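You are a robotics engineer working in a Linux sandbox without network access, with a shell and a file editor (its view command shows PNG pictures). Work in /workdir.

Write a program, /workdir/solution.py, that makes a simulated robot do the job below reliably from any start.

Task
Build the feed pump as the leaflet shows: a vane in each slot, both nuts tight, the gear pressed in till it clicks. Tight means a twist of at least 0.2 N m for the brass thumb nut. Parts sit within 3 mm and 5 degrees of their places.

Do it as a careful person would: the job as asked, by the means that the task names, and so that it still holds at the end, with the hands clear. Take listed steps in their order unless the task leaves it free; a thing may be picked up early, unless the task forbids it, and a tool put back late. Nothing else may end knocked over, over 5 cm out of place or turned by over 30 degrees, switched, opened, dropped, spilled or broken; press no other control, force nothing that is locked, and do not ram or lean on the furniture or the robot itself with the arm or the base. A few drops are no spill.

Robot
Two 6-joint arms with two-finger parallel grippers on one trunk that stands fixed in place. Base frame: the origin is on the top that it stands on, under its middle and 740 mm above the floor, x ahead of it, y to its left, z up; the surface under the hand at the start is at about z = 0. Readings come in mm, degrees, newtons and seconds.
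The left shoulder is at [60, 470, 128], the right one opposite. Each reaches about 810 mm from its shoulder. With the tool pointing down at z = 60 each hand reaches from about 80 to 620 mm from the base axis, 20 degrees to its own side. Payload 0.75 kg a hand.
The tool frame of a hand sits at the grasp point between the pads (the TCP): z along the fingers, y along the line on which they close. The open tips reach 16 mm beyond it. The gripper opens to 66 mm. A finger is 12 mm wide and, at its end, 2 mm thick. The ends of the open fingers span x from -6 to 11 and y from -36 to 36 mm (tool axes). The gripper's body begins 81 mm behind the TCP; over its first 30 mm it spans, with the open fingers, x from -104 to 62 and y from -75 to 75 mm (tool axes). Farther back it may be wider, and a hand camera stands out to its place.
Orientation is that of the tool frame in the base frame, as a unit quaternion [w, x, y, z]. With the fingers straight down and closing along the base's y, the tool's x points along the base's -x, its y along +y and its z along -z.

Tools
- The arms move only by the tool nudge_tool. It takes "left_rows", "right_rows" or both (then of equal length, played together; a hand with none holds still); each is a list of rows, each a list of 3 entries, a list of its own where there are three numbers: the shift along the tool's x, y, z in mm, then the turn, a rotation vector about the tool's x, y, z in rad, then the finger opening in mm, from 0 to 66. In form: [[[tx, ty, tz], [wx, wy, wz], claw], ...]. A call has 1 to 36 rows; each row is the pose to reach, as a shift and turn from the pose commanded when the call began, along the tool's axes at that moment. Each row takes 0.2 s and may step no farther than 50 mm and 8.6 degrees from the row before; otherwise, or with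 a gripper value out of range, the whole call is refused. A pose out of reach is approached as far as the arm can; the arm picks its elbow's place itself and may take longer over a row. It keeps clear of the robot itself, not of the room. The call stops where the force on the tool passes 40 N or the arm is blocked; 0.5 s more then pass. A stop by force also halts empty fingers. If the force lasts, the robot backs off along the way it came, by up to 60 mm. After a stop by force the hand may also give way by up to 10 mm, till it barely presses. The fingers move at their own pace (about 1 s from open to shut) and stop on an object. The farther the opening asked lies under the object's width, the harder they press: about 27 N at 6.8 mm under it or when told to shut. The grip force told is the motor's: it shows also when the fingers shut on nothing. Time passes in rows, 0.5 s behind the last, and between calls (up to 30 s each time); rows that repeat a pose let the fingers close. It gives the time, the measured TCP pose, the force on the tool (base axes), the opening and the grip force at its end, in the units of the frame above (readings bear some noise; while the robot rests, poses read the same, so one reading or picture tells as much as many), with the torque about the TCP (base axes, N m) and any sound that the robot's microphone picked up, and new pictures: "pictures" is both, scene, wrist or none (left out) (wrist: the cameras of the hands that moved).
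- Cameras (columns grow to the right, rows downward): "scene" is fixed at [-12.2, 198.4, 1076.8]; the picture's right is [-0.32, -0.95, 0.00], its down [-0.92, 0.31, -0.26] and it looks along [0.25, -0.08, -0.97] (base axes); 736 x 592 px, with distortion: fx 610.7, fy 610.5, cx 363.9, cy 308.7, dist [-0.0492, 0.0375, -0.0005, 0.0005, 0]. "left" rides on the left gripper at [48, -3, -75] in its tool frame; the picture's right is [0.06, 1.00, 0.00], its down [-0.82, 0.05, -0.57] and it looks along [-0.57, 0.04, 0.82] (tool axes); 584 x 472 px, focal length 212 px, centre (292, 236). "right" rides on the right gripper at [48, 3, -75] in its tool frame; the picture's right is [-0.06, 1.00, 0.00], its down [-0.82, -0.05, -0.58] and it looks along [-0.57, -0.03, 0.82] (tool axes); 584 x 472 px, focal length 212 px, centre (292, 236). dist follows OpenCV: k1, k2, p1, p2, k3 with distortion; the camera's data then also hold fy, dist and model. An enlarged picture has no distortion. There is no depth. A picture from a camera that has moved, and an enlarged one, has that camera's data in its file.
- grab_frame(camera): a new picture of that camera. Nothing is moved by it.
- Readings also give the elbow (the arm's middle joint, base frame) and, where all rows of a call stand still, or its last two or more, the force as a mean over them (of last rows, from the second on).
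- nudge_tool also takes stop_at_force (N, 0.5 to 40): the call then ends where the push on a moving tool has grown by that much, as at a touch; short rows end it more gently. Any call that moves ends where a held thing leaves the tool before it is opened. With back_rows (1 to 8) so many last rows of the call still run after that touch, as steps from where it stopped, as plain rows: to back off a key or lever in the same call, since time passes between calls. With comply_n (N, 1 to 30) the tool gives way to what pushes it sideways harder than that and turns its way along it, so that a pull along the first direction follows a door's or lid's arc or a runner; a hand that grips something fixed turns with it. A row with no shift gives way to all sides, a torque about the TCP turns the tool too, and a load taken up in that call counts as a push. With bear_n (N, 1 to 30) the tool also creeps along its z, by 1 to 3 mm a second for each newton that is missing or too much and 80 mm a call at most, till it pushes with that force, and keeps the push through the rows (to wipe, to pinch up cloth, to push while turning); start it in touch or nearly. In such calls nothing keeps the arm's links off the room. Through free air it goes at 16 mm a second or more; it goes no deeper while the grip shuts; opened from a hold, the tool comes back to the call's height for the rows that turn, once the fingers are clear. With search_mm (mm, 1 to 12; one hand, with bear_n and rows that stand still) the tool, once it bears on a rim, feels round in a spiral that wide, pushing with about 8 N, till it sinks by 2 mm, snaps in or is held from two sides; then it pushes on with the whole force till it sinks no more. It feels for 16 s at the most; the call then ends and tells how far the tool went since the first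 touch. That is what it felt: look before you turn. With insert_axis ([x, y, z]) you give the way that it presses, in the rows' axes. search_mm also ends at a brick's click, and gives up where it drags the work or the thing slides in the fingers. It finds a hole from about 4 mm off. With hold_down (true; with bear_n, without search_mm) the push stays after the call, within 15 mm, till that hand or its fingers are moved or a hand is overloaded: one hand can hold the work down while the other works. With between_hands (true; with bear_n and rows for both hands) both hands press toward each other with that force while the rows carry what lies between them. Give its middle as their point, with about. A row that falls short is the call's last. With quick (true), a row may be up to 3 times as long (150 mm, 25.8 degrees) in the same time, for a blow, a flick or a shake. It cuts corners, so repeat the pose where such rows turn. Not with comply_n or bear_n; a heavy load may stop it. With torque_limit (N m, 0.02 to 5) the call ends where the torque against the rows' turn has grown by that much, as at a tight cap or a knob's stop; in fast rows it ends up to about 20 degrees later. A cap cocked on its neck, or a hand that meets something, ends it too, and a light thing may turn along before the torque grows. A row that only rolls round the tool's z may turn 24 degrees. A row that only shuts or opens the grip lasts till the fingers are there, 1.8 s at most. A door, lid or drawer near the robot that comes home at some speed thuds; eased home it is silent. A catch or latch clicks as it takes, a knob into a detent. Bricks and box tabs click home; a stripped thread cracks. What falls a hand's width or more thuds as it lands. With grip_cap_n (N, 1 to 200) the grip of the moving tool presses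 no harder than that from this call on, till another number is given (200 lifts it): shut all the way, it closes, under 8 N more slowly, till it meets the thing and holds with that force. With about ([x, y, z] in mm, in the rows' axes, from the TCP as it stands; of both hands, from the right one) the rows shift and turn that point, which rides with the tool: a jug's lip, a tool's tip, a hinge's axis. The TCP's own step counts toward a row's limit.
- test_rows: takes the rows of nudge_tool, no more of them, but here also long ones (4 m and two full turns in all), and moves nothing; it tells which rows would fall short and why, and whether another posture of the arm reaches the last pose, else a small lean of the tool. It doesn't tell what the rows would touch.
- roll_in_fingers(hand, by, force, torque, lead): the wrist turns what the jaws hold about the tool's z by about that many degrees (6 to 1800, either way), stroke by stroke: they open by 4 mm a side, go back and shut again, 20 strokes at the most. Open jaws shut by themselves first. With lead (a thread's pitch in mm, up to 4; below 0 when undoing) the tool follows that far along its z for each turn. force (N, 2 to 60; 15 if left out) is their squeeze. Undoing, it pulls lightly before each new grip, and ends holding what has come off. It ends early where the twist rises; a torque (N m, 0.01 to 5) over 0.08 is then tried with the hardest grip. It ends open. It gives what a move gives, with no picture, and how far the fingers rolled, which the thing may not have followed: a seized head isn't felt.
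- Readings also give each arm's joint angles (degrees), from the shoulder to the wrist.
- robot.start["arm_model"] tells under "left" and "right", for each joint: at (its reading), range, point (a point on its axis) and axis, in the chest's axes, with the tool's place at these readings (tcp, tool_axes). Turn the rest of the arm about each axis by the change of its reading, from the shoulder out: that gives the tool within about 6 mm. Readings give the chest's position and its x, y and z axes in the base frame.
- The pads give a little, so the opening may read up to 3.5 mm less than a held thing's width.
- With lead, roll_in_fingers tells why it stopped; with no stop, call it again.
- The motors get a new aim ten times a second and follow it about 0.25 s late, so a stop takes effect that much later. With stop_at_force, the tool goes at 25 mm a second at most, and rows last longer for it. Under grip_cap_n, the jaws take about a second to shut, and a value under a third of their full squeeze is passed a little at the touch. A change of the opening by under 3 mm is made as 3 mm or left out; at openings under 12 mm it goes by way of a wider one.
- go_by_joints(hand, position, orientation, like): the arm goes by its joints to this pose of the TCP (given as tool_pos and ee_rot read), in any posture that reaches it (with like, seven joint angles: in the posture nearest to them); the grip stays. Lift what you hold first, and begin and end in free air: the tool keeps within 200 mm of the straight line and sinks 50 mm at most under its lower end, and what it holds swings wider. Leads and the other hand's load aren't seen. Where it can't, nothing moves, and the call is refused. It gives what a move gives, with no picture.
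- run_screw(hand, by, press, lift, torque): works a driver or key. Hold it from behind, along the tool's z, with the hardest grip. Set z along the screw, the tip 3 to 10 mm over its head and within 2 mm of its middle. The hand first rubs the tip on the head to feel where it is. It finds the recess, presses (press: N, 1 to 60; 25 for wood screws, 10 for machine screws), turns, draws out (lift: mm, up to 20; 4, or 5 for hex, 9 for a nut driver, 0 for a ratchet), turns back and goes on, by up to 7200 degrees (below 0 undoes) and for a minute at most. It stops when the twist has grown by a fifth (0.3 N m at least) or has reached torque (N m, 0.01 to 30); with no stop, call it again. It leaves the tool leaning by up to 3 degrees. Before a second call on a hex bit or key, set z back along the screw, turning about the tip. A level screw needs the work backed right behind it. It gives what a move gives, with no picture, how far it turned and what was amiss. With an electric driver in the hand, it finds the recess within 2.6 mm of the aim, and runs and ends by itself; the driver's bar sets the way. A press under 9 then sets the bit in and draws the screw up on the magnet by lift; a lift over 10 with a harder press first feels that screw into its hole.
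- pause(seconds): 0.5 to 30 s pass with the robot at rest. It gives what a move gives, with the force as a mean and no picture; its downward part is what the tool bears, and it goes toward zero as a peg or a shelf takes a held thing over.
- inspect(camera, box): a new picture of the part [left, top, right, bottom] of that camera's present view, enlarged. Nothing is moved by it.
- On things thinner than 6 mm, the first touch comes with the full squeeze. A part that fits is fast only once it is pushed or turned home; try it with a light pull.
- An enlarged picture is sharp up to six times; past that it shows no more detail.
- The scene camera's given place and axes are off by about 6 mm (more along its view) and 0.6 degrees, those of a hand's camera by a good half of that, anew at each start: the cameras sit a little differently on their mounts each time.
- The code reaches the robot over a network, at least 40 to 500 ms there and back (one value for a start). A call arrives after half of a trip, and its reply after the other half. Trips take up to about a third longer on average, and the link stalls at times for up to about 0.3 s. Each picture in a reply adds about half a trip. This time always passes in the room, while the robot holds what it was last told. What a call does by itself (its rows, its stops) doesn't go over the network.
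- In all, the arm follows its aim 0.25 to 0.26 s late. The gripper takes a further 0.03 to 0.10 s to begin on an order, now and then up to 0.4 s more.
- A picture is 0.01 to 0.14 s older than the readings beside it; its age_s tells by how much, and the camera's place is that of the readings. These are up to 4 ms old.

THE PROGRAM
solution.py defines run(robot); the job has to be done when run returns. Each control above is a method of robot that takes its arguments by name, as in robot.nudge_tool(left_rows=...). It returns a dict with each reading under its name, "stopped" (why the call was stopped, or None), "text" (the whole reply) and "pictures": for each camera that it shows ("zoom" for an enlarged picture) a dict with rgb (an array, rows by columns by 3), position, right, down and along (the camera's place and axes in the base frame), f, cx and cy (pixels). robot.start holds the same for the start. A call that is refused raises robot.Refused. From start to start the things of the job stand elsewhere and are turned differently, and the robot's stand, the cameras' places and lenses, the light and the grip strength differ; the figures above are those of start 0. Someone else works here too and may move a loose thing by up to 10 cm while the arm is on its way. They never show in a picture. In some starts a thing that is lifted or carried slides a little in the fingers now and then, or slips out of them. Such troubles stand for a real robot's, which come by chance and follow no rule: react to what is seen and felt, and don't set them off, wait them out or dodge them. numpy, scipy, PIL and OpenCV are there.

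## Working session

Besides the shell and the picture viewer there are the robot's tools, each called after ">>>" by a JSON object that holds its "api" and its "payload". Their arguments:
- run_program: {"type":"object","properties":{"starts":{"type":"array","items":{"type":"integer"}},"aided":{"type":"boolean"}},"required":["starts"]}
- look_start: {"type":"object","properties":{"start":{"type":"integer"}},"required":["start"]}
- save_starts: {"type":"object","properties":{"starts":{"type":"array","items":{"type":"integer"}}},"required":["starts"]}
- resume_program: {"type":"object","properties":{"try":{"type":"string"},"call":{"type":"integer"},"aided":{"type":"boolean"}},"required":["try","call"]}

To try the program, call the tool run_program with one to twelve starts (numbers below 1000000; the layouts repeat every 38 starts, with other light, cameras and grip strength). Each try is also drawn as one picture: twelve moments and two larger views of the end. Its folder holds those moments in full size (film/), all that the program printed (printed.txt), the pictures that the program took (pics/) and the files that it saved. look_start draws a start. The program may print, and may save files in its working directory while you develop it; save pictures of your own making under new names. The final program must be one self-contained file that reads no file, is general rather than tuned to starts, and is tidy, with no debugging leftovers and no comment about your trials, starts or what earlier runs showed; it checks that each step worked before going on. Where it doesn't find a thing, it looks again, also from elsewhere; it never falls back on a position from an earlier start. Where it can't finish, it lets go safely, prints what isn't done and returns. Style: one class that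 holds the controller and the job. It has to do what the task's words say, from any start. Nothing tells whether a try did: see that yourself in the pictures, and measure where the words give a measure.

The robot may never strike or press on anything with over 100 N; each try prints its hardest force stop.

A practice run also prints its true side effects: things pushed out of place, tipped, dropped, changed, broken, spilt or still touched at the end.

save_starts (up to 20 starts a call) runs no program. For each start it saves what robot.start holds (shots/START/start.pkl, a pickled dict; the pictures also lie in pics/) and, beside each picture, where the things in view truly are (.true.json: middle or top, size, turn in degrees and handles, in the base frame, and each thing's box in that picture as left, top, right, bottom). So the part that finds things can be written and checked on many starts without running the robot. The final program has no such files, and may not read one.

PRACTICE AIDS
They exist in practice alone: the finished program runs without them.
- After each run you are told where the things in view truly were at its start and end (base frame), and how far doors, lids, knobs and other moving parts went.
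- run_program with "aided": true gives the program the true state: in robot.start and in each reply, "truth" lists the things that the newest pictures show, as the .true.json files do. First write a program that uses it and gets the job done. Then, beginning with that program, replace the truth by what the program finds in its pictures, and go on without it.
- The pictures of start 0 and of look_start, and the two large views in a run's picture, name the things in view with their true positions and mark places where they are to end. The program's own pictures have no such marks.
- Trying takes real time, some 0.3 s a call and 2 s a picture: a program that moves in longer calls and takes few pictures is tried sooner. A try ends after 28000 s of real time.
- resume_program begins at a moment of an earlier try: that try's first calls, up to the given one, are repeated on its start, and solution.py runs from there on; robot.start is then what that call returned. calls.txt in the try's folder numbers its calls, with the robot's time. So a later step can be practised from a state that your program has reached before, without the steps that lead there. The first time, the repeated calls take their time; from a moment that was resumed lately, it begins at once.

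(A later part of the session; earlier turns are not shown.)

```bash
cd /workdir && wc -l src/*.py dev/*.py && cat src/a_geometry.py
```

```text
   290 src/a_geometry.py
   292 src/b_vision.py
   501 src/c_arm.py
   195 src/d_survey.py
   150 src/e_plan.py
   326 src/f_job.py
     9 dev/an1.py
    14 dev/an2.py
    24 dev/an3.py
    14 dev/an4.py
    29 dev/arm0.py
    42 dev/bundle.py
    37 dev/calfit.py
   136 dev/dbg.py
    13 dev/drv.py
     8 dev/edit.py
     7 dev/exp_full.py
    49 dev/exp_stack.py
     6 dev/exp_survey.py
   100 dev/fit0.py
    25 dev/kin.py
    26 dev/mock.py
    21 dev/mod0.py
    15 dev/plays.py
    18 dev/plot.py
    16 dev/replay.py
     8 dev/res.py
    27 dev/shapes.py
     8 dev/sv.py
    27 dev/t_det.py
     9 dev/t_mask.py
    38 dev/t_plan.py
    25 dev/util.py
  2505 total
"""Builds the feed pump. Lengths are in mm, angles in rad, poses are 4 x 4 matrices."""
from collections import Counter
from itertools import combinations
from types import SimpleNamespace as Record

import cv2
import numpy as np

DEG = np.pi / 180
HANDS = ('left', 'right')
JOINTS = [0, 1, 3, 4, 5, 6]


# ---------------------------------------------------------------- poses

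def rotation(vector):
    return cv2.Rodrigues(np.asarray(vector, float))[0]


def rotation_vector(R):
    return cv2.Rodrigues(np.ascontiguousarray(R))[0].ravel()


def pose(position=(0, 0, 0), R=np.eye(3)):
    T = np.eye(4)
    T[:3, :3], T[:3, 3] = R, position
    return T


def upright(x=0, y=0, z=0, yaw=0):
    return pose((x, y, z), rotation((0, 0, yaw)))


def inverse(T):
    return pose(-T[:3, :3].T @ T[:3, 3], T[:3, :3].T)


def carry(T, points):
    return np.asarray(points, float) @ T[:3, :3].T + T[:3, 3]


def difference(A, B):
    """The shift and the turn, in base axes, that lead from pose A to pose B."""
    return np.r_[B[:3, 3] - A[:3, 3], rotation_vector(B[:3, :3] @ A[:3, :3].T)]


def displaced(T, step):
    return pose(T[:3, 3] + step[:3], rotation(step[3:]) @ T[:3, :3])


def raised(T, height):
    return upright(z=height) @ T


def heading(T):
    return np.arctan2(T[1, 0], T[0, 0])


def wrapped(angle, period=2 * np.pi):
    return (angle + period / 2) % period - period / 2


def lever(arm):
    """Maps a shift and turn of one point to those of a point that lies `arm` further on."""
    L = np.eye(6)
    L[:3, 3:] = np.cross(np.eye(3), arm).T
    return L


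def from_quaternion(quaternion):
    w, v = quaternion[0], np.array(quaternion[1:], float)
    size = np.linalg.norm(v)
    return rotation(v / max(size, 1e-9) * 2 * np.arctan2(size, w))


def to_quaternion(R):
    v = rotation_vector(R)
    angle = np.linalg.norm(v)
    return [float(c) for c in np.r_[np.cos(angle / 2), v / max(angle, 1e-9) * np.sin(angle / 2)]]


def tool_down(position, yaw, lean=0):
    """Fingers down and the camera's side toward `yaw`; a positive lean lowers that side."""
    return pose(position, rotation((0, 0, yaw)) @ rotation((0, lean, 0)) @ np.diag([1., -1, -1]))


# ---------------------------------------------------------------- shapes of the parts

def line(a, b, step=1.5):
    """Edge samples as rows of point and direction."""
    a, b = np.array(a, float), np.array(b, float)
    length = np.linalg.norm(b - a)
    along = np.linspace(.6, length - .6, max(2, int(length / step)))[:, None]
    return np.c_[a + along * (b - a) / length, np.tile((b - a) / length, (len(along), 1))]


def ring(x, y, z, radius, step=1.):
    a = np.linspace(0, 2 * np.pi, max(12, int(2 * np.pi * radius / step)), endpoint=False)
    return np.c_[x + radius * np.cos(a), y + radius * np.sin(a), 0 * a + z, -np.sin(a), np.cos(a), 0 * a]


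def loop(corners, z, step=1.5):
    return np.vstack([line([*a, z], [*b, z], step) for a, b in zip(corners, np.roll(corners, -1, 0))])


def oblong(a, b, chamfer=0):
    quarter = [(a, b - chamfer), (a - chamfer, b)] if chamfer else [(a, b)]
    half = quarter + [(-x, y) for x, y in quarter[::-1]]
    return np.array(half + [(-x, -y) for x, y in half], float)


def disc(x, y, radius):
    return ring(x, y, 0, radius, radius / 3.2)[:, :2]


def prism(corners, low, high):
    """A convex solid: its corners, and its faces as rows of outward normal and offset."""
    side = np.roll(corners, -1, 0) - corners
    n = np.c_[side[:, 1], -side[:, 0]] / np.linalg.norm(side, axis=1)[:, None]
    faces = np.vstack([np.c_[n, 0 * n[:, 0], (n * corners).sum(1)], [0, 0, 1, high], [0, 0, -1, -low]])
    return Record(faces=faces, corners=np.array([(*c, z) for c in corners for z in (low, high)]))


def shape(top, edges, solids, rods=(), holes=(), period=2 * np.pi):
    """`rods` are upright cylinders (x, y, radius, low, high), `holes` run right through at (x, radius)."""
    edges = np.vstack(edges)
    corners = np.vstack([s.corners for s in solids] or [edges[:, :3]])
    return Record(top=top, edges=edges, solids=[s.faces for s in solids], corners=corners, rods=rods, holes=holes,
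                  period=period, size=np.linalg.norm(edges[:, :2], axis=1).max(), rest=np.eye(4))


def bore(x, top, radius, chamfer=.8, step=1.):
    return np.vstack([ring(x, 0, top, radius + chamfer, step), ring(x, 0, top - chamfer, radius, step)])


def plate_shape(top, centre_hole, marks=(), period=2 * np.pi):
    outline, holes = oblong(48, 28, 9), [(-STUD_X, 4.45), (STUD_X, 4.45), centre_hole]
    edges = [loop(outline, top), loop(outline, 0), *marks] + [bore(x, top, r, step=.8 + r / 20) for x, r in holes]
    return shape(top, edges, [prism(outline, 0, top - .8)], holes=holes, period=period)


def block_shape():
    outline, studs = oblong(62, 36, 7), [(x, 0, 4, 63, 80) for x in (-STUD_X, STUD_X)]
    edges = [loop(outline, 31, 2), loop(outline, 0, 2), ring(BORE_X, 0, 31, 7.5)]
    edges += [ring(x, 0, z, radius, .6) for x in (-STUD_X, STUD_X) for z, radius in ((STUD_TOP, 2.8), (80.8, 4))]
    solids = [prism(outline, 0, 31)] + [prism(disc(x, 0, 4), 31, 80.8) for x in (-STUD_X, STUD_X)]
    return shape(31, edges, solids + [prism(oblong(82, 8), 7, 23)], studs)


def rotor_shape():
    rim = ring(0, 0, 39, 20.7)
    edges = [bore(0, 39, 5.3, .9), rim[np.abs(rim[:, :2]).min(1) > 4]]
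    slot = [(20.5, 3.27, 39), (8.05, 3.27, 39), (8.05, -3.27, 39), (20.5, -3.27, 39)]
    for quarter in range(4):
        corners = carry(upright(yaw=quarter * np.pi / 2), slot)
        edges += [line(a, b, 1) for a, b in zip(corners, corners[1:])]
    solids = [prism(disc(0, 0, 21), 20, 38), prism(disc(0, 0, 7), 0, 20)]
    return shape(39, edges, solids, [(0, 0, 21, 21, 38), (0, 0, 7, 1, 19)], period=np.pi / 2)


def box_shape(a, b, top, step=1.5):
    outline = oblong(a, b)
    edges = [loop(outline, top, step), loop(outline, 0, step)] + [line([*c, 0], [*c, top], step) for c in outline]
    return shape(top, edges, [prism(outline, 0, top)], period=np.pi)


def turned_shape(steps, rings):
    """A round part seen from any side: `steps` are (radius, low, high), `rings` are (height, radius)."""
    rings = rings + [(z, radius - .2) for radius, *ends in steps for z in ends]
    solids = [prism(disc(0, 0, radius - .3), low, high) for radius, low, high in steps]
    return shape(steps[-1][2], [ring(0, 0, *r) for r in rings], solids, [(0, 0, *step) for step in steps])


def fallen(form, tilt, roll=0, period=2 * np.pi):
    """The shape as it rests when it is rolled about its own axis and tipped over."""
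    turn = pose(R=rotation((0, tilt * DEG, 0)) @ rotation((0, 0, roll * DEG)))
    points = carry(turn, form.edges[:, :3])
    low, high = points.min(0), points.max(0)
    rest = pose(np.r_[-(low + high)[:2] / 2, -low[2]]) @ turn
    points = carry(rest, form.edges[:, :3])
    return Record(**dict(vars(form), rest=rest, period=period, top=np.percentile(points[:, 2], 60) if period else
                         points[np.hypot(*points[:, :2].T) > form.size - 1, 2].max(),
                         size=np.linalg.norm(points[:, :2], axis=1).max()))


STUD_X, STUD_TOP, BORE_X, REST_TOP = 37, 82, -3, 12
SHAPES = {
    'block': block_shape(),
    'plate': plate_shape(5, (BORE_X, 7.4), [ring(BORE_X, y, 5, 1.8) for y in (-17, 17)]),
    'liner': plate_shape(20, (0, 24.8), period=np.pi),
    'cover': plate_shape(10, (BORE_X, 5.6)),
    'rotor': rotor_shape(),
    'vane': box_shape(5.85, 2.35, 18.9, .7),
    'nut': shape(15, [ring(0, 0, 15, 12.1), bore(0, 15, 3.95, 1, .7)],
                 [prism(disc(0, 0, 13), 5, 14), prism(disc(0, 0, 8), 0, 5)], period=0),
    'gear': shape(41, [ring(0, 0, 41, 16.9), ring(0, 0, 41, 11.8)],
                  [prism(disc(0, 0, 17.5), 30, 41), prism(disc(0, 0, 4.8), 0, 30)], period=0),
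}
ROUND = {
    'rotor': (turned_shape([(7, 0, 20), (21, 20, 39)], [(39, 5.8)]), 55),
    'gear': (turned_shape([(4.8, 0, 30), (17.2, 30, 41)], [(41, 11.8)]), 67.4),
    'nut': (turned_shape([(8, 0, 5), (12.7, 5, 15)], [(0, 4.4), (15, 4.4)]), 46),
}
FALLEN = {kind: [fallen(form, slant), fallen(form, 90), fallen(form, 180, period=0)]
          for kind, (form, slant) in ROUND.items()}
FALLEN['vane'] = [fallen(SHAPES['vane'], 90, roll, np.pi) for roll in (0, 90)]

# A part's weight. How it is held: the height of the fingertips on it, their shift along the tool's x, the tool's
# headings. How it goes in: its foot's height on the block, the heights above that at which it enters and at which
# it comes to rest, the height of what is under the fingertips, the headings that suit, and how far to let go.
BOTH_WAYS, QUARTERS, ALL_ROUND = (np.arange(0, 360, step) * DEG for step in (180, 90, 30))
HANDLING = {kind: Record(**dict(zip(('weight', 'tips', 'shift', 'grips', 'seat', 'entry', 'landing', 'floor',
                                     'headings', 'release'), values))) for kind, values in {
    'plate': (2, -2, -3, BOTH_WAYS, 32, 50, 0, 33, [0], 10),
    'liner': (4.5, 7, -3, BOTH_WAYS, 37, 45, 0, 32, BOTH_WAYS, 10),
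    'rotor': (2, 29, 0, QUARTERS + 45 * DEG, 17, 20, 0, 57, QUARTERS, 6),
    'vane': (0, 11.5, 0, BOTH_WAYS, 37, 19, 0, 57, BOTH_WAYS, 4),
    'cover': (1.3, 1.8, -3, BOTH_WAYS, 57, 25, 0, 32, [0], 10),
    'nut': (.4, 4, 2.5, ALL_ROUND, 67, 15, 7.3, 67, ALL_ROUND, 10),
    'gear': (.7, 31, 0, ALL_ROUND, 42.5, 24.5, 1, 67, ALL_ROUND, 8),
}.items()}
MIDDLES = {'rotor': 30, 'vane': 9.45, 'nut': 10.5, 'gear': 35.5}
SLOT_RADIUS, THREAD_PITCH = 14.8, 1.25
LOOKALIKES = [('block',), ('vane',), ('plate', 'liner', 'cover'), ('rotor', 'nut', 'gear')]
KIT = ['block', 'plate', 'liner', 'rotor', 'vane', 'vane', 'vane', 'vane', 'cover', 'nut', 'nut', 'gear']


def flanks(rods, eye):
    """The outlines of upright cylinders as seen from `eye`."""
    edges = []
    for x, y, radius, low, high in rods:
        away = eye[:2] - (x, y)
        distance = np.linalg.norm(away)
        for side in (-1, 1) if distance > 1.5 * radius else ():
            a = np.arctan2(away[1], away[0]) + side * np.arccos(radius / distance)
            foot = (x + radius * np.cos(a), y + radius * np.sin(a))
            edges.append(line([*foot, low], [*foot, high]))
    return edges


def concealed(points, eye, form, margin=0.):
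    """Which points the shape, widened by `margin`, hides from `eye`; all in the shape's frame."""
    behind, rays = np.zeros(len(points), bool), eye - points
    for faces in form.solids:
        room = faces[:, 3] + margin * (faces[:, 2] == 0) - .02 - points @ faces[:, :3].T
        rate = rays @ faces[:, :3].T
        hit = room / np.where(np.abs(rate) < 1e-9, 1e-9, rate)
        behind |= np.where(rate < 0, hit, 0).max(1) < np.where(rate >= 0, hit, 1).min(1)
    for x, radius in form.holes:
        mouths = [points + rays * np.maximum((z - points[:, 2:]) / (rays[:, 2:] + 1e-9), 0) for z in (0, form.top - .8)]
        behind &= np.max([np.hypot(m[:, 0] - x, m[:, 1]) for m in mouths], axis=0) > radius - .1 - margin / 2
    return behind


def surroundings(form, T, margin):
    """Points that enclose a shape at pose T with a margin."""
    points = carry(T, form.edges[:, :3])
    return np.vstack([points + (x, y, 0) for x, y in disc(0, 0, margin)])


def gap_to(form, T, points):
    """How far the points are outside a shape at pose T; below zero inside."""
    local = carry(inverse(T), points)
    return np.min([(local @ faces[:, :3].T - faces[:, 3]).max(-1) for faces in form.solids], axis=0)


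def visible_edges(form, T, eye):
    """The edge samples, in the shape's frame, that face `eye` when the shape has pose T."""
    eye = carry(inverse(T), eye)
    edges = np.vstack([form.edges] + flanks(form.rods, eye))
    return edges[~concealed(edges[:, :3], eye, form)]


def finger_corners(opening, side):
    """One finger's outline for its camera: outer edge, tip, inner edge (tool frame)."""
    corners = np.array([(12.5, 10.9, -4.6), (8.4, 1.8, 15.9), (8.4, 0, 15.9), (-1.5, 0, 16), (-16.3, 4.1, -24.6)])
    return (corners + (0, opening / 2, 0)) * (1, side, 1)


def hand_points(opening):
    """Points on the outside of the hand (tool frame), each with the room that it should have."""
    fingers = [(x, side * (opening / 2 + y), 16 - h, 2.5 + h / 20) for side in (-1, 1)
               for h in (0, 5, 10, 15, 20, 26, 33, 42, 56, 72)
               for x, y in ((8.4 + .2 * h, 2 + .44 * h), (-.1 * h, 2 + .44 * h), (-1.5 - .37 * h, .1 * h), (8.4, 0))]
    outline = [(x, y) for x in (-104, -65, 62) for y in (-22, 0, 22)] + [(x, y) for x in (-25, 25) for y in (-75, 75)]
    body = [(x, y, z, 15) for x, y in outline for z in (-81, -111)] + [(58, y, -68, 12) for y in (-22, 22)]
    wrist = [(x, y, z, 15) for x, y in disc(0, 0, 45)[::2] for z in (-150, -200)]
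    return np.array(fingers + body + wrist)
```

```bash
cd /workdir && cat src/c_arm.py
```

```text
# ---------------------------------------------------------------- the controller

ARM_ERRORS = np.r_[np.array([1.5, 1.5, 1.5, 3, 3, 3]) * DEG, .005, .015, .015, .03, .03, .003, 10, 10, 10]
EASY_POSTURE = np.array([50, 25, 85, 0, 70, 0]) * DEG
LOCAL_ERRORS = np.r_[.7, .7, .8, np.full(3, .25 * DEG)]
FIT_ERRORS = np.r_[.12, .12, .6, .5 * DEG, .5 * DEG, .15 * DEG]
JOINT_STIFFNESS = np.array([43, 265, 227, 10, 37, 10]) * 1000.
JOINT_SAG = np.array([(0, 0, -.25, 0, -.05, 0), (0, -1.03, -.08, 0, 0, 0), (0, -.14, -.04, 0, 0, 0)]) * DEG
JOINT_FRICTION = np.array([(.09, .35, .3, .09, .17, .11), (0, .55, 0, 0, 0, 0), (0, .08, .02, 0, 0, 0)]) * DEG
JOINT_SCATTER = np.array([.05, .12, .08, .12, .14, .1]) * DEG
CAMERA_MOUNTS = {'left': pose((47, -2.9, -74.7), rotation((-.4895, -.4613, 1.459))),
                 'right': pose((47, 2.9, -74.7), rotation((-.4684, -.4975, 1.5738)))}
PICTURE_SIZE = np.array([584, 472])
TIP = np.array([3.4, 0, 16])
TIP_CORNERS = np.array([(-1.5, 0, 16), (8.4, 0, 16)])
OPEN = 66
ATTEMPTS = 12
GRASP_ERRORS = np.r_[.6, .4, .6, 1 * DEG, .7 * DEG, 1.5 * DEG]
SLIDE_ERRORS = np.r_[3, .4, 3, 1 * DEG, 8 * DEG, 1.5 * DEG]
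TRAVEL_LEVEL = 105
DETOURS = [(370, 150), (290, 150), (330, 300)]
MAP_CELL, CLUTTER_TOP, LEAFLET_TOP, LEAFLET_SLOPE = 3, 28, 270, .25
MAP = level_grid((330, 40), (420, 660), 0, MAP_CELL)
POSTS = [(0, 0, 48, 118), (0, 0, 20, 1000), (60, 470, 75, 200), (60, -470, 75, 200)]
Trouble = RuntimeError
PARKING = {'left': 35 * DEG, 'right': 5 * DEG}
LOOKOUTS = {'left': [(250, -6, (10, -35, -80)), (430, 8, (-78, -48, -18, 10))],
            'right': [(250, -6, (25, 75)), (430, 8, (78, 50, 22))]}
SURVEY_BOX = [160, 0, 425, 214]


class PumpBuilder:
    """Finds the parts, keeps the arms calibrated against them and builds the pump.

    One Kalman filter holds what the arms' readings hide (joint offsets, a shift of the base and
    an error that fades with motion) together with the place and heading of each thing.
    """

    def __init__(self, robot):
        self.robot = robot
        self.reply = robot.start
        self.state, self.spread = np.zeros(0), np.zeros((0, 0))
        self.things = [Record(kind=kind, form=SHAPES[kind], slot=self.add_unknowns(np.ones(4)), base=None,
                              found=False, fast=False, last_seen=None, moves=0) for kind in KIT]
        self.block = self.things[0]
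        self.arms = [self.make_arm(hand) for hand in HANDS]
        self.views, self.room, self.costs, self.snapped = [], None, {}, False

    # ------------------------------------------------------------ kinematics

    def make_arm(self, hand):
        model, chest = self.robot.start['arm_model'][hand], np.array(self.robot.start['chest position'])
        axes = np.array(model['axis'])[JOINTS]
        arm = Record(hand=hand, zero=np.array(model['at'])[JOINTS] * DEG,
                     limits=np.array(model['range'])[JOINTS] * DEG,
                     axes=axes / np.linalg.norm(axes, axis=1)[:, None],
                     points=np.array(model['point'])[JOINTS] + chest,
                     home=pose(chest + model['tcp'], rotation(rotation_vector(np.array(model['tool_axes']).T))),
                     slot=self.add_unknowns(np.r_[ARM_ERRORS, LOCAL_ERRORS]), mount=CAMERA_MOUNTS[hand],
                     drift=np.zeros(6), opening=OPEN, held=None, grip=None, in_step=False, knows_block=False,
                     bumps=0, focal=self.robot.start['pictures'][hand]['f'])
        arm.joints = arm.zero.copy()
        arm.looked_from = arm.aim = arm.zero.copy()
        return arm

    def chain(self, arm, joints):
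        """The tool's pose and its Jacobian."""
        R, shift, axes, points = np.eye(3), np.zeros(3), [], []
        for axis, point, angle in zip(arm.axes, arm.points, joints - arm.zero):
            axes.append(R @ axis)
            points.append(R @ point + shift)
            R = R @ rotation(axis * angle)
            shift = points[-1] - R @ point
        T = pose(shift, R) @ arm.home
        return T, np.vstack([np.cross(axes, T[:3, 3] - np.array(points)).T, np.transpose(axes)])

    def true_chain(self, arm, joints):
        errors = self.state[arm.slot]
        T, jacobian = self.chain(arm, joints + errors[:6] + errors[6:12] * (joints - EASY_POSTURE))
        return displaced(T, errors[15:] + np.r_[errors[12:15], 0, 0, 0]), jacobian

    def tool(self, arm):
        """Where the tool truly is."""
        return self.true_chain(arm, arm.joints)[0]

    def iterate(self, arm, target, joints):
        for _ in range(25):
            T, jacobian = self.true_chain(arm, joints)
            error = difference(T, target)
            if np.abs(error * (1, 1, 1, 200, 200, 200)).max() < .01:
                return joints
            step = np.linalg.lstsq(jacobian, error, rcond=None)[0]
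            joints = joints + step / max(1, np.abs(step).max() / .4)
        return None

    def bearing(self, arm, position):
        """Direction and distance of a place from the arm's waist."""
        x, y = np.asarray(position)[:2] - arm.points[0, :2]
        return np.arctan2(y, x), np.hypot(x, y)

    def solve(self, arm, target, near=None):
        """The joint readings at which the tool truly has this pose, or None.

        Without readings to stay `near`, a margin is kept to the limits of the joints.
        """
        seed = near
        if near is None:
            swing = wrapped(self.bearing(arm, target[:3, 3])[0] - self.bearing(arm, arm.home[:3, 3])[0])
            roll = arm.zero[5] + (heading(target) - heading(arm.home) - swing) * np.sign(arm.axes[5, 2])
            seed = np.r_[arm.zero[0] + swing * arm.axes[0, 2], EASY_POSTURE[1:5], wrapped(roll)]
        joints = self.iterate(arm, target, seed)
        if joints is None:
            return None
        margin = 1 * DEG if near is not None else 7 * DEG
        room = np.minimum(joints - arm.limits[:, 0], arm.limits[:, 1] - joints).min()
        return joints if room > margin and joints[2] > 22 * DEG + margin and abs(joints[3]) < 1.3 else None

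    def leaned(self, arm, target, angle):
        """The pose with the fingers swung outward from the arm's waist, about their tips."""
        around, tip = self.bearing(arm, target[:3, 3])[0], pose(carry(target, TIP))
        return tip @ pose(R=rotation(angle * np.array([np.sin(around), -np.cos(around), 0]))) @ inverse(tip) @ target

    def solve_loosely(self, arm, target, near=None):
        """Like `solve`, but the tool may lean as far as it has to."""
        for angle in (0, 4, -6, 8, 12, -14, 17, 23, 30):
            joints = self.solve(arm, self.leaned(arm, target, angle * DEG), near)
            if joints is not None:
                return joints
        return None

    # ------------------------------------------------------------ motion

    def note(self, reply):
        self.reply = reply
        self.snapped |= 'snap' in reply['text'].partition('heard:')[2]
        for arm in self.arms:
            read = pose(reply[arm.hand + '_tool_pos'], from_quaternion(reply[arm.hand + '_ee_rot']))
            joints = np.array(reply[arm.hand + '_joint angles'])[JOINTS] * DEG
            T, jacobian = self.chain(arm, joints)
            weights = np.r_[np.full(3, 1 / .07 ** 2), np.full(3, 1 / (.05 * DEG) ** 2)]
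            normal = jacobian.T * weights @ jacobian + np.eye(6) / (.05 * DEG) ** 2
            arm.joints = joints + np.linalg.solve(normal, jacobian.T * weights @ difference(T, read))
        return reply

    def width(self, arm):
        return self.reply[arm.hand + '_gripper_width']

    def aim_for(self, arm, joints, senses=0):
        """The aim that holds these readings against gravity, and friction if the joints are to move."""
        reach = self.bearing(arm, self.chain(arm, joints)[0][:3, 3])[1] / 400
        load = np.array([1, reach, reach * HANDLING[arm.held.kind].weight if arm.held else 0])
        return joints + arm.drift + load @ JOINT_SAG + senses * (load @ JOINT_FRICTION)

    def get_in_step(self, arm):
        """Rows count from the last order, which a stop leaves unknown; this gives a known one."""
        aim, arm.in_step = self.aim_for(arm, arm.joints), True
        T = self.chain(arm, aim)[0]
        try:
            self.note(self.robot.go_by_joints(hand=arm.hand, position=T[:3, 3].tolist(), like=np.insert(
                aim / DEG, 2, 0).tolist(), orientation=to_quaternion(T[:3, :3])))
        except self.robot.Refused:
            aim = arm.joints
        arm.aim = aim

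    def play(self, arm, aims, **options):
        """Sends joint aims as rows; false if the robot stopped short."""
        aims, k = [arm.aim, *aims], 1
        while k < len(aims):
            step = difference(self.chain(arm, aims[k - 1])[0], self.chain(arm, aims[k])[0])
            if np.linalg.norm(step[:3]) > 48 or np.linalg.norm(step[3:]) > 8.2 * DEG:
                aims.insert(k, (aims[k - 1] + aims[k]) / 2)
            else:
                k += 1
        for batch in np.array_split(aims[1:], (len(aims) + 34) // 36):
            back = inverse(self.chain(arm, arm.aim)[0])
            steps = [back @ self.chain(arm, aim)[0] for aim in batch]
            rows = [[T[:3, 3].tolist(), rotation_vector(T[:3, :3]).tolist(), float(arm.opening)] for T in steps]
            self.note(self.robot.nudge_tool(**{arm.hand + '_rows': rows}, **options))
            arm.aim = batch[-1]
            stop = self.reply['stopped']
            if stop:
                arm.aim = arm.joints
            if arm.held is not None and ('held thing' in (stop or '') or self.width(arm) < arm.held_width - 2.5):
                self.let_slip(arm)
            if stop:
                return False
        return True

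    def let_slip(self, arm):
        thing, arm.held = arm.held, None
        self.forget(thing, self.tool(arm)[:3, 3])
        raise Trouble(f'the {thing.kind} slipped out')

    def eased_path(self, arm, stations, pace):
        """Readings for each row on the way through the stations, slow at the start and at the end."""
        stations, lengths = np.vstack([arm.joints, *stations]), [0]
        for start, end in zip(stations, stations[1:]):
            step = self.chain(arm, (start + end) / 2)[1] @ (end - start)
            lengths.append(lengths[-1] + max(np.linalg.norm(step[:3]), np.linalg.norm(step[3:]) * pace / (7 * DEG)))
        marks = [0]
        while len(marks) == 1 or marks[-1] < lengths[-1]:
            marks.append(marks[-1] + min(pace, 6 + marks[-1], 2 + .5 * (lengths[-1] - marks[-1])))
        return np.array([np.interp(marks, lengths, readings) for readings in stations.T]).T

    def drive(self, arm, stations, pace=35, free=True, **options):
        """Leads the joints through these readings, each with a lead that overcomes its friction."""
        if not arm.in_step:
            self.get_in_step(arm)
        path = self.eased_path(arm, stations, pace)
        senses = np.clip(np.diff(path, axis=0) / (.002 * DEG), -1, 1)
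        aims = [self.aim_for(arm, joints, sense) for joints, sense in zip(path[1:], senses)]
        done = self.play(arm, aims + [aims[-1]] * 2 + [self.aim_for(arm, path[-1])], **options)
        if free and not done:
            stop, back = self.reply['stopped'], np.abs(path - arm.joints).sum(1).argmin()
            self.drive(arm, [path[max(0, back - 2)]], 10, False)
            arm.bumps += 1
            raise Trouble(stop)
        if free:
            error = path[-1] - arm.joints
            arm.drift = .9 * arm.drift + .2 * np.clip(error, -.5 * DEG, .5 * DEG)
            arm.in_step = np.abs(error).max() < 1.2 * DEG
        return done

    def miss(self, arm, target, point):
        """How far a point of the tool is from where the target pose has it, and the Jacobian of that."""
        T, jacobian = self.true_chain(arm, arm.joints)
        return difference(T @ pose(point), target @ pose(point)), lever(T[:3, :3] @ point) @ jacobian

    def settle(self, arm, target, point=TIP, within=(.4, 1.3, .6 * DEG), tries=6, free=True, slope=(0, 0)):
        """Trims the pose till `point` is `within` (sideways, in height, in turn) of its place.

        Sideways counts from a line through that place with this `slope`. Small steps of a joint scatter, so
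        each round moves only the joints that are worth it; one that stuck gets more lead the next time.
        """
        weights, stuck = np.diag(1 / np.repeat(within, (2, 1, 3))), np.zeros(6)
        weights[:2, 2] = -np.array(slope) / within[0]
        for attempt in range(tries + 1):
            error, jacobian = (weights @ part for part in self.miss(arm, target, point))
            if max(np.hypot(*error[:2]), abs(error[2]), np.linalg.norm(error[3:])) < 1:
                return True
            if attempt == tries:
                return False
            options = []
            for chosen in (list(c) for n in range(1, 7) for c in combinations(range(6), n)):
                step = np.zeros(6)
                step[chosen] = np.linalg.lstsq(jacobian[:, chosen], error, rcond=None)[0]
                scatter = (jacobian[:, chosen] * JOINT_SCATTER[chosen]) ** 2
                options.append((((error - jacobian @ step) ** 2).sum() + .3 * scatter.sum(), step))
            start, step = arm.joints, min(options, key=lambda option: option[0])[1]
            stuck *= stuck * step > 0
            if not self.drive(arm, [start + step + stuck], free=free):
                return False
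            stuck = (stuck + np.sign(step) * JOINT_SCATTER * .6) * ((arm.joints - start) * step < .3 * step ** 2)

    def lag(self, arm, target):
        """How far the hand is above a target."""
        return -self.miss(arm, target, TIP)[0][2]

    def give(self, arm):
        """How far the joints, and with them the hand, give way to a push of 1 N from below."""
        rates = self.chain(arm, arm.joints)[1][2]
        return rates / JOINT_STIFFNESS, rates @ (rates / JOINT_STIFFNESS)

    def lower(self, arm, target, force, within, swing=None):
        """Sinks to `within` mm of a target below; false if something holds the hand up against that force.

        With `swing`, the joints' change for a rise of 1 mm, it goes by that and not in a straight line.
        """
        most, short = min(1.5 + force * self.give(arm)[1], 12), 0
        while (gap := self.lag(arm, target)) > within:
            depth = min(gap + short, most)
            if swing is None:
                done = self.glide(arm, raised(target, gap - depth), 5, free=False)
            else:
                done = self.drive(arm, [arm.joints - depth * swing], 4, free=False)
            short = depth - gap + self.lag(arm, target)
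            if not done or short > .7 * most:
                return self.lag(arm, target) < within
            short = max(short, 0)
        return True

    def glide(self, arm, target, pace=20, **options):
        """A straight move of the tool; it leans only where it could not reach otherwise."""
        stations = self.line_of_stations(arm, arm.joints, target)
        if not stations:
            raise Trouble('a pose is out of reach')
        return self.drive(arm, stations, pace, **options)

    def line_of_stations(self, arm, joints, target):
        start, stations = self.true_chain(arm, joints)[0], []
        step = difference(start, target)
        count = int(max(np.linalg.norm(step[:3]) / 30, np.linalg.norm(step[3:]) / (15 * DEG))) + 1
        for k in range(count):
            joints = self.solve_loosely(arm, displaced(start, step * (k + 1) / count), joints)
            if joints is None:
                return []
            stations.append(joints)
        return stations

    def above(self, arm, joints):
        """Stations that take the hand straight up till it, and what it holds, clears all on the table."""
        T = self.true_chain(arm, joints)[0]
        rise = TRAVEL_LEVEL - carry(T, self.outline(arm)[:, :3])[:, 2].min()
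        return self.line_of_stations(arm, joints, raised(T, rise)) if rise > 3 else []

    def travel(self, arm, target):
        """Up, across on a way that clears the tall things, and down to the target."""
        goal = self.solve_loosely(arm, target)
        if goal is None:
            raise Trouble('a pose is out of reach')
        if np.linalg.norm(target[:3, 3] - self.parking(arm)[:3, 3]) > 1:
            self.park(self.other(arm))
        up, down = self.above(arm, arm.joints), self.above(arm, goal)[::-1] + [goal]
        ends = [(up or [arm.joints])[-1], down[0]]
        ways = [[]] + [[self.drawn_in(arm, joints, *via) for joints in ends] for via in DETOURS]
        ways.sort(key=lambda way: self.crowding_along(arm, [ends[0], *way, ends[1]]) + len(way))
        self.drive(arm, up + ways[arm.bumps % len(ways)] + down, 45)
        arm.bumps = 0

    def drawn_in(self, arm, joints, distance, height):
        """The same swing of the waist and roll of the wrist, with the hand elsewhere."""
        around = self.bearing(arm, self.true_chain(arm, joints)[0][:3, 3])[0]
        inner = self.solve_loosely(arm, self.polar_pose(arm, around, distance, height))
        return joints if inner is None else np.r_[inner[:5], joints[5]]

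    def polar_pose(self, arm, around, distance, height, lean=0):
        """A pose by direction and distance from the arm's waist, with the camera on the inner side."""
        x, y = arm.points[0, :2] + distance * np.array([np.cos(around), np.sin(around)])
        return tool_down((x, y, height), around + np.pi, lean)

    def other(self, arm):
        return self.arms[arm is self.arms[0]]

    def parking(self, arm):
        return self.polar_pose(arm, PARKING[arm.hand], 230, 290)

    def park(self, arm):
        if np.linalg.norm(difference(self.tool(arm), self.parking(arm))[:3]) > 60:
            self.travel(arm, self.parking(arm))

    def set_fingers(self, arm, opening, **options):
        arm.opening = float(np.clip(opening, 0, OPEN))
        return self.play(arm, [arm.aim], **options)

    # ------------------------------------------------------------ the filter

    def add_unknowns(self, errors):
        count = len(self.state)
        self.state = np.r_[self.state, np.zeros(len(errors))]
        self.spread = np.pad(self.spread, (0, len(errors)))
        slot = np.arange(count, len(self.state))
        self.spread[slot, slot] = np.square(errors)
        return slot

    def put(self, thing, T, error, turn_error, height_error=.2):
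        """Forgets what was known of a thing's place and takes this one; a fitted part's is on the block."""
        T = T @ inverse(thing.form.rest)
        self.state[thing.slot] = *T[:3, 3], heading(T)
        self.spread[thing.slot], self.spread[:, thing.slot] = 0, 0
        self.spread[thing.slot, thing.slot] = np.square([error, error, height_error, turn_error])

    def forget(self, thing, last_seen=None):
        thing.last_seen = self.place_of(thing)[:3, 3] if last_seen is None else last_seen
        thing.found, thing.fast, thing.base = False, False, None

    def unsettle(self, thing, error, turn_error):
        """Allows for a shift of the thing that has not been seen."""
        self.spread[thing.slot, thing.slot] += np.square([error, error, 0, turn_error])

    def place_of(self, thing):
        T = upright(*self.state[thing.slot]) @ thing.form.rest
        return T if thing.base is None else self.place_of(thing.base) @ T

    def fade_local_error(self, arm, keep=None):
        if keep is None:
            keep = np.exp(-np.sum(((arm.joints - arm.looked_from) / (.5, .5, .5, .5, .5, 1.5)) ** 2) - .002)
        local, arm.looked_from = arm.slot[15:], arm.joints
        self.state[local] *= keep
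        self.spread[local] *= keep
        self.spread[:, local] *= keep
        self.spread[local, local] += (1 - keep ** 2) * LOCAL_ERRORS ** 2

    def sighting_slopes(self, arm, thing):
        """How the unknowns shift the pose at which this arm's camera sees a thing."""
        (T, jacobian), place = self.true_chain(arm, arm.joints), self.place_of(thing)[:3, 3]
        slopes = np.zeros((6, len(self.state)))
        slopes[:, arm.slot] = -lever(place - T[:3, 3]) @ np.c_[jacobian, jacobian * (arm.joints - EASY_POSTURE),
                                                               np.eye(6)[:, :3], np.eye(6)]
        frame = np.eye(4)
        for link in filter(None, (thing.base, thing)):
            origin = carry(frame, self.state[link.slot[:3]])
            slopes[:, link.slot] = (lever(place - origin) @ np.kron(np.eye(2), frame[:3, :3]))[:, [0, 1, 2, 5]]
            frame = self.place_of(link)
        return slopes

    def absorb(self, arm, thing, fit):
        """Learns from a sighting, unless it is too far from what was expected."""
        T, slopes = self.place_of(thing), self.sighting_slopes(arm, thing)
        to_foot = lever(-T[:3, 2] * thing.form.edges[:, 2].max())
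        expected = slopes @ self.spread @ slopes.T + 4 * fit.spread + to_foot * FIT_ERRORS ** 2 @ to_foot.T
        surprise = difference(T, fit.pose)
        if surprise @ np.linalg.solve(expected, surprise) > 40:
            return False
        gain = self.spread @ slopes.T @ np.linalg.inv(expected)
        self.state += gain @ surprise
        self.spread -= gain @ expected @ gain.T
        return True

    # ------------------------------------------------------------ looking

    def box_round(self, arm, points):
        """The part of the hand camera's picture that shows these points."""
        whole = Record(camera=self.tool(arm) @ arm.mount, f=arm.focal, centre=PICTURE_SIZE / 2)
        pixels = np.clip(project(whole, points)[0], 0, PICTURE_SIZE)
        size = np.clip((np.ptp(pixels, axis=0) / PICTURE_SIZE).max(), 1 / 6, 1) * PICTURE_SIZE
        corner = np.clip((pixels.min(0) + pixels.max(0) - size) / 2, 0, PICTURE_SIZE - size)
        return np.rint(np.r_[corner, corner + size]).astype(int).tolist()

    def photograph(self, arm, points=None):
        """A view from the hand's camera, enlarged to show these points or all that lies before the fingers."""
        box = SURVEY_BOX if points is None else self.box_round(arm, points)
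        picture = self.robot.inspect(camera=arm.hand, box=box)['pictures']['zoom']
        view = make_view(picture, self.tool(arm) @ arm.mount)
        for side in (-1, 1):
            corners = project(view, carry(self.tool(arm), finger_corners(self.width(arm), side)))[0]
            ends = [corners[k] + 40 * (corners[k] - corners[near]) for k, near in ((4, 3), (0, 1))]
            wedge = np.rint(np.vstack([corners, ends])).astype(np.int32)
            cv2.fillPoly(view.free, [wedge], 0)
            cv2.polylines(view.free, [wedge], True, 0, int(4 + view.f / 80))
        return view

    def standing(self):
        """The things whose place is known and that no hand holds."""
        return [thing for thing in self.things if thing.found and (thing.base or thing).found
                and all(thing is not arm.held for arm in self.arms)]

    def occluders(self, arm, but=None):
        solids = [(self.place_of(thing), thing.form) for thing in self.standing() if thing is not but]
        if arm.held is not None and arm.held is not but:
            solids.append((self.tool(arm) @ arm.grip, arm.held.form))
        return solids

    def calibrate_camera(self, arm):
        """Finds the camera's place on the hand from the open fingers' edges."""
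        edges = []
        for side in (-1, 1):
            corners = finger_corners(self.width(arm), side)
            edges += [line(a, b, .7) for a, b in zip(corners, corners[1:])]
        fingers, T = shape(0, edges, []), self.tool(arm)
        view = self.photograph(arm, carry(T, [(14, -52, 14), (14, 52, 14), (-16, -48, -24), (-16, 48, -24)]))
        view.free[:] = 1
        points = fingers.edges[::3, :3]
        outward = np.cross(fingers.edges[::3, 3:], points - arm.mount[:3, 3]) * -np.sign(points[:, 1:2])
        outward /= np.linalg.norm(outward, axis=1)[:, None]
        shifts = np.mgrid[-9:10, -9:10, -10:11].reshape(3, -1).T
        light, dark = (sample(view.tone.mean(2), project(view, carry(T, points + shifts[:, None] + gap * outward))[0])
                       for gap in (.8, -.8))
        start = T @ pose(shifts[np.clip(light - dark, -1, 2).mean(1).argmax()])
        turning = lever(-T[:3, :3] @ arm.mount[:3, 3])
        spread = turning @ np.diag(np.r_[3., 3, 3, np.full(3, .5 * DEG)] ** 2) @ turning.T
        fit = fit_shape(view, fingers, start, spread, (2, 1, .5))
        if fit.score > .7:
            arm.mount = inverse(fit.pose) @ view.camera
        return fit.score > .7

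    def sight(self, arm, thing, view=None):
        """Measures a thing where it is expected; false if it isn't seen there."""
        self.fade_local_error(arm)
        slopes = self.sighting_slopes(arm, thing)
        spread = slopes @ self.spread @ slopes.T + np.diag(FIT_ERRORS ** 2)
        doubt, T = 3.5 * np.sqrt(max(spread[0, 0], spread[1, 1])), self.place_of(thing)
        view = view or self.photograph(arm, surroundings(thing.form, T, 4 + doubt))
        view.occluders = self.occluders(arm, thing)
        starts = [T]
        if doubt > 3:
            foot, step = T @ inverse(thing.form.rest), 4 * DEG
            swing = int(min(3 * np.sqrt(spread[5, 5]), thing.form.period / 2) / step)
            matches = match_shape(view, thing.form, foot[:3, 3], (doubt, doubt), heading(foot) + step * np.arange(
                -swing, swing + 1), .2 + thing.form.size / 70, 1 + 2 * (doubt > 8))
            starts += [start for _, start in matches]
        reaches = (6, 3, 1.5, .8) if doubt > 20 else (3, 1.5, .8) if doubt > 6 else (1.5, .8)
        fit = best_fit(view, thing.form, starts, 4 * spread, reaches)
        if thing.kind == 'vane' and thing.base is None:
            fit.score *= min(1, red_overlap(view, thing.form, fit.pose) / .7)
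        return fit.score > .45 and fit.seen > .12 and self.absorb(arm, thing, fit)

    def sight_held(self, arm):
        """Measures how the held thing sits in the fingers, where it may have slid."""
        T, form = self.tool(arm), arm.held.form
        view = self.photograph(arm, surroundings(form, T @ arm.grasped, 10))
        axes = np.kron(np.eye(2), T[:3, :3])
        tight, loose = (axes @ np.diag(errors ** 2) @ axes.T for errors in (GRASP_ERRORS, SLIDE_ERRORS))
        fit = best_fit(view, form, [T @ arm.grasped], tight, (1.5, .8, .5))
        if fit.score < .8:
            slides = [T @ pose((x, 0, z)) @ arm.grasped for x in (-6, -3, 0, 3, 6) for z in (-3, 0, 3, 6)]
            slid = best_fit(view, form, slides, loose, (2.5, 1.2, .5))
            if slid.score > max(fit.score + .08, .45):
                fit, arm.grasped = slid, inverse(T) @ slid.pose
        if fit.score > .4:
            arm.grip = inverse(T) @ fit.pose
        return fit.score > .4
```

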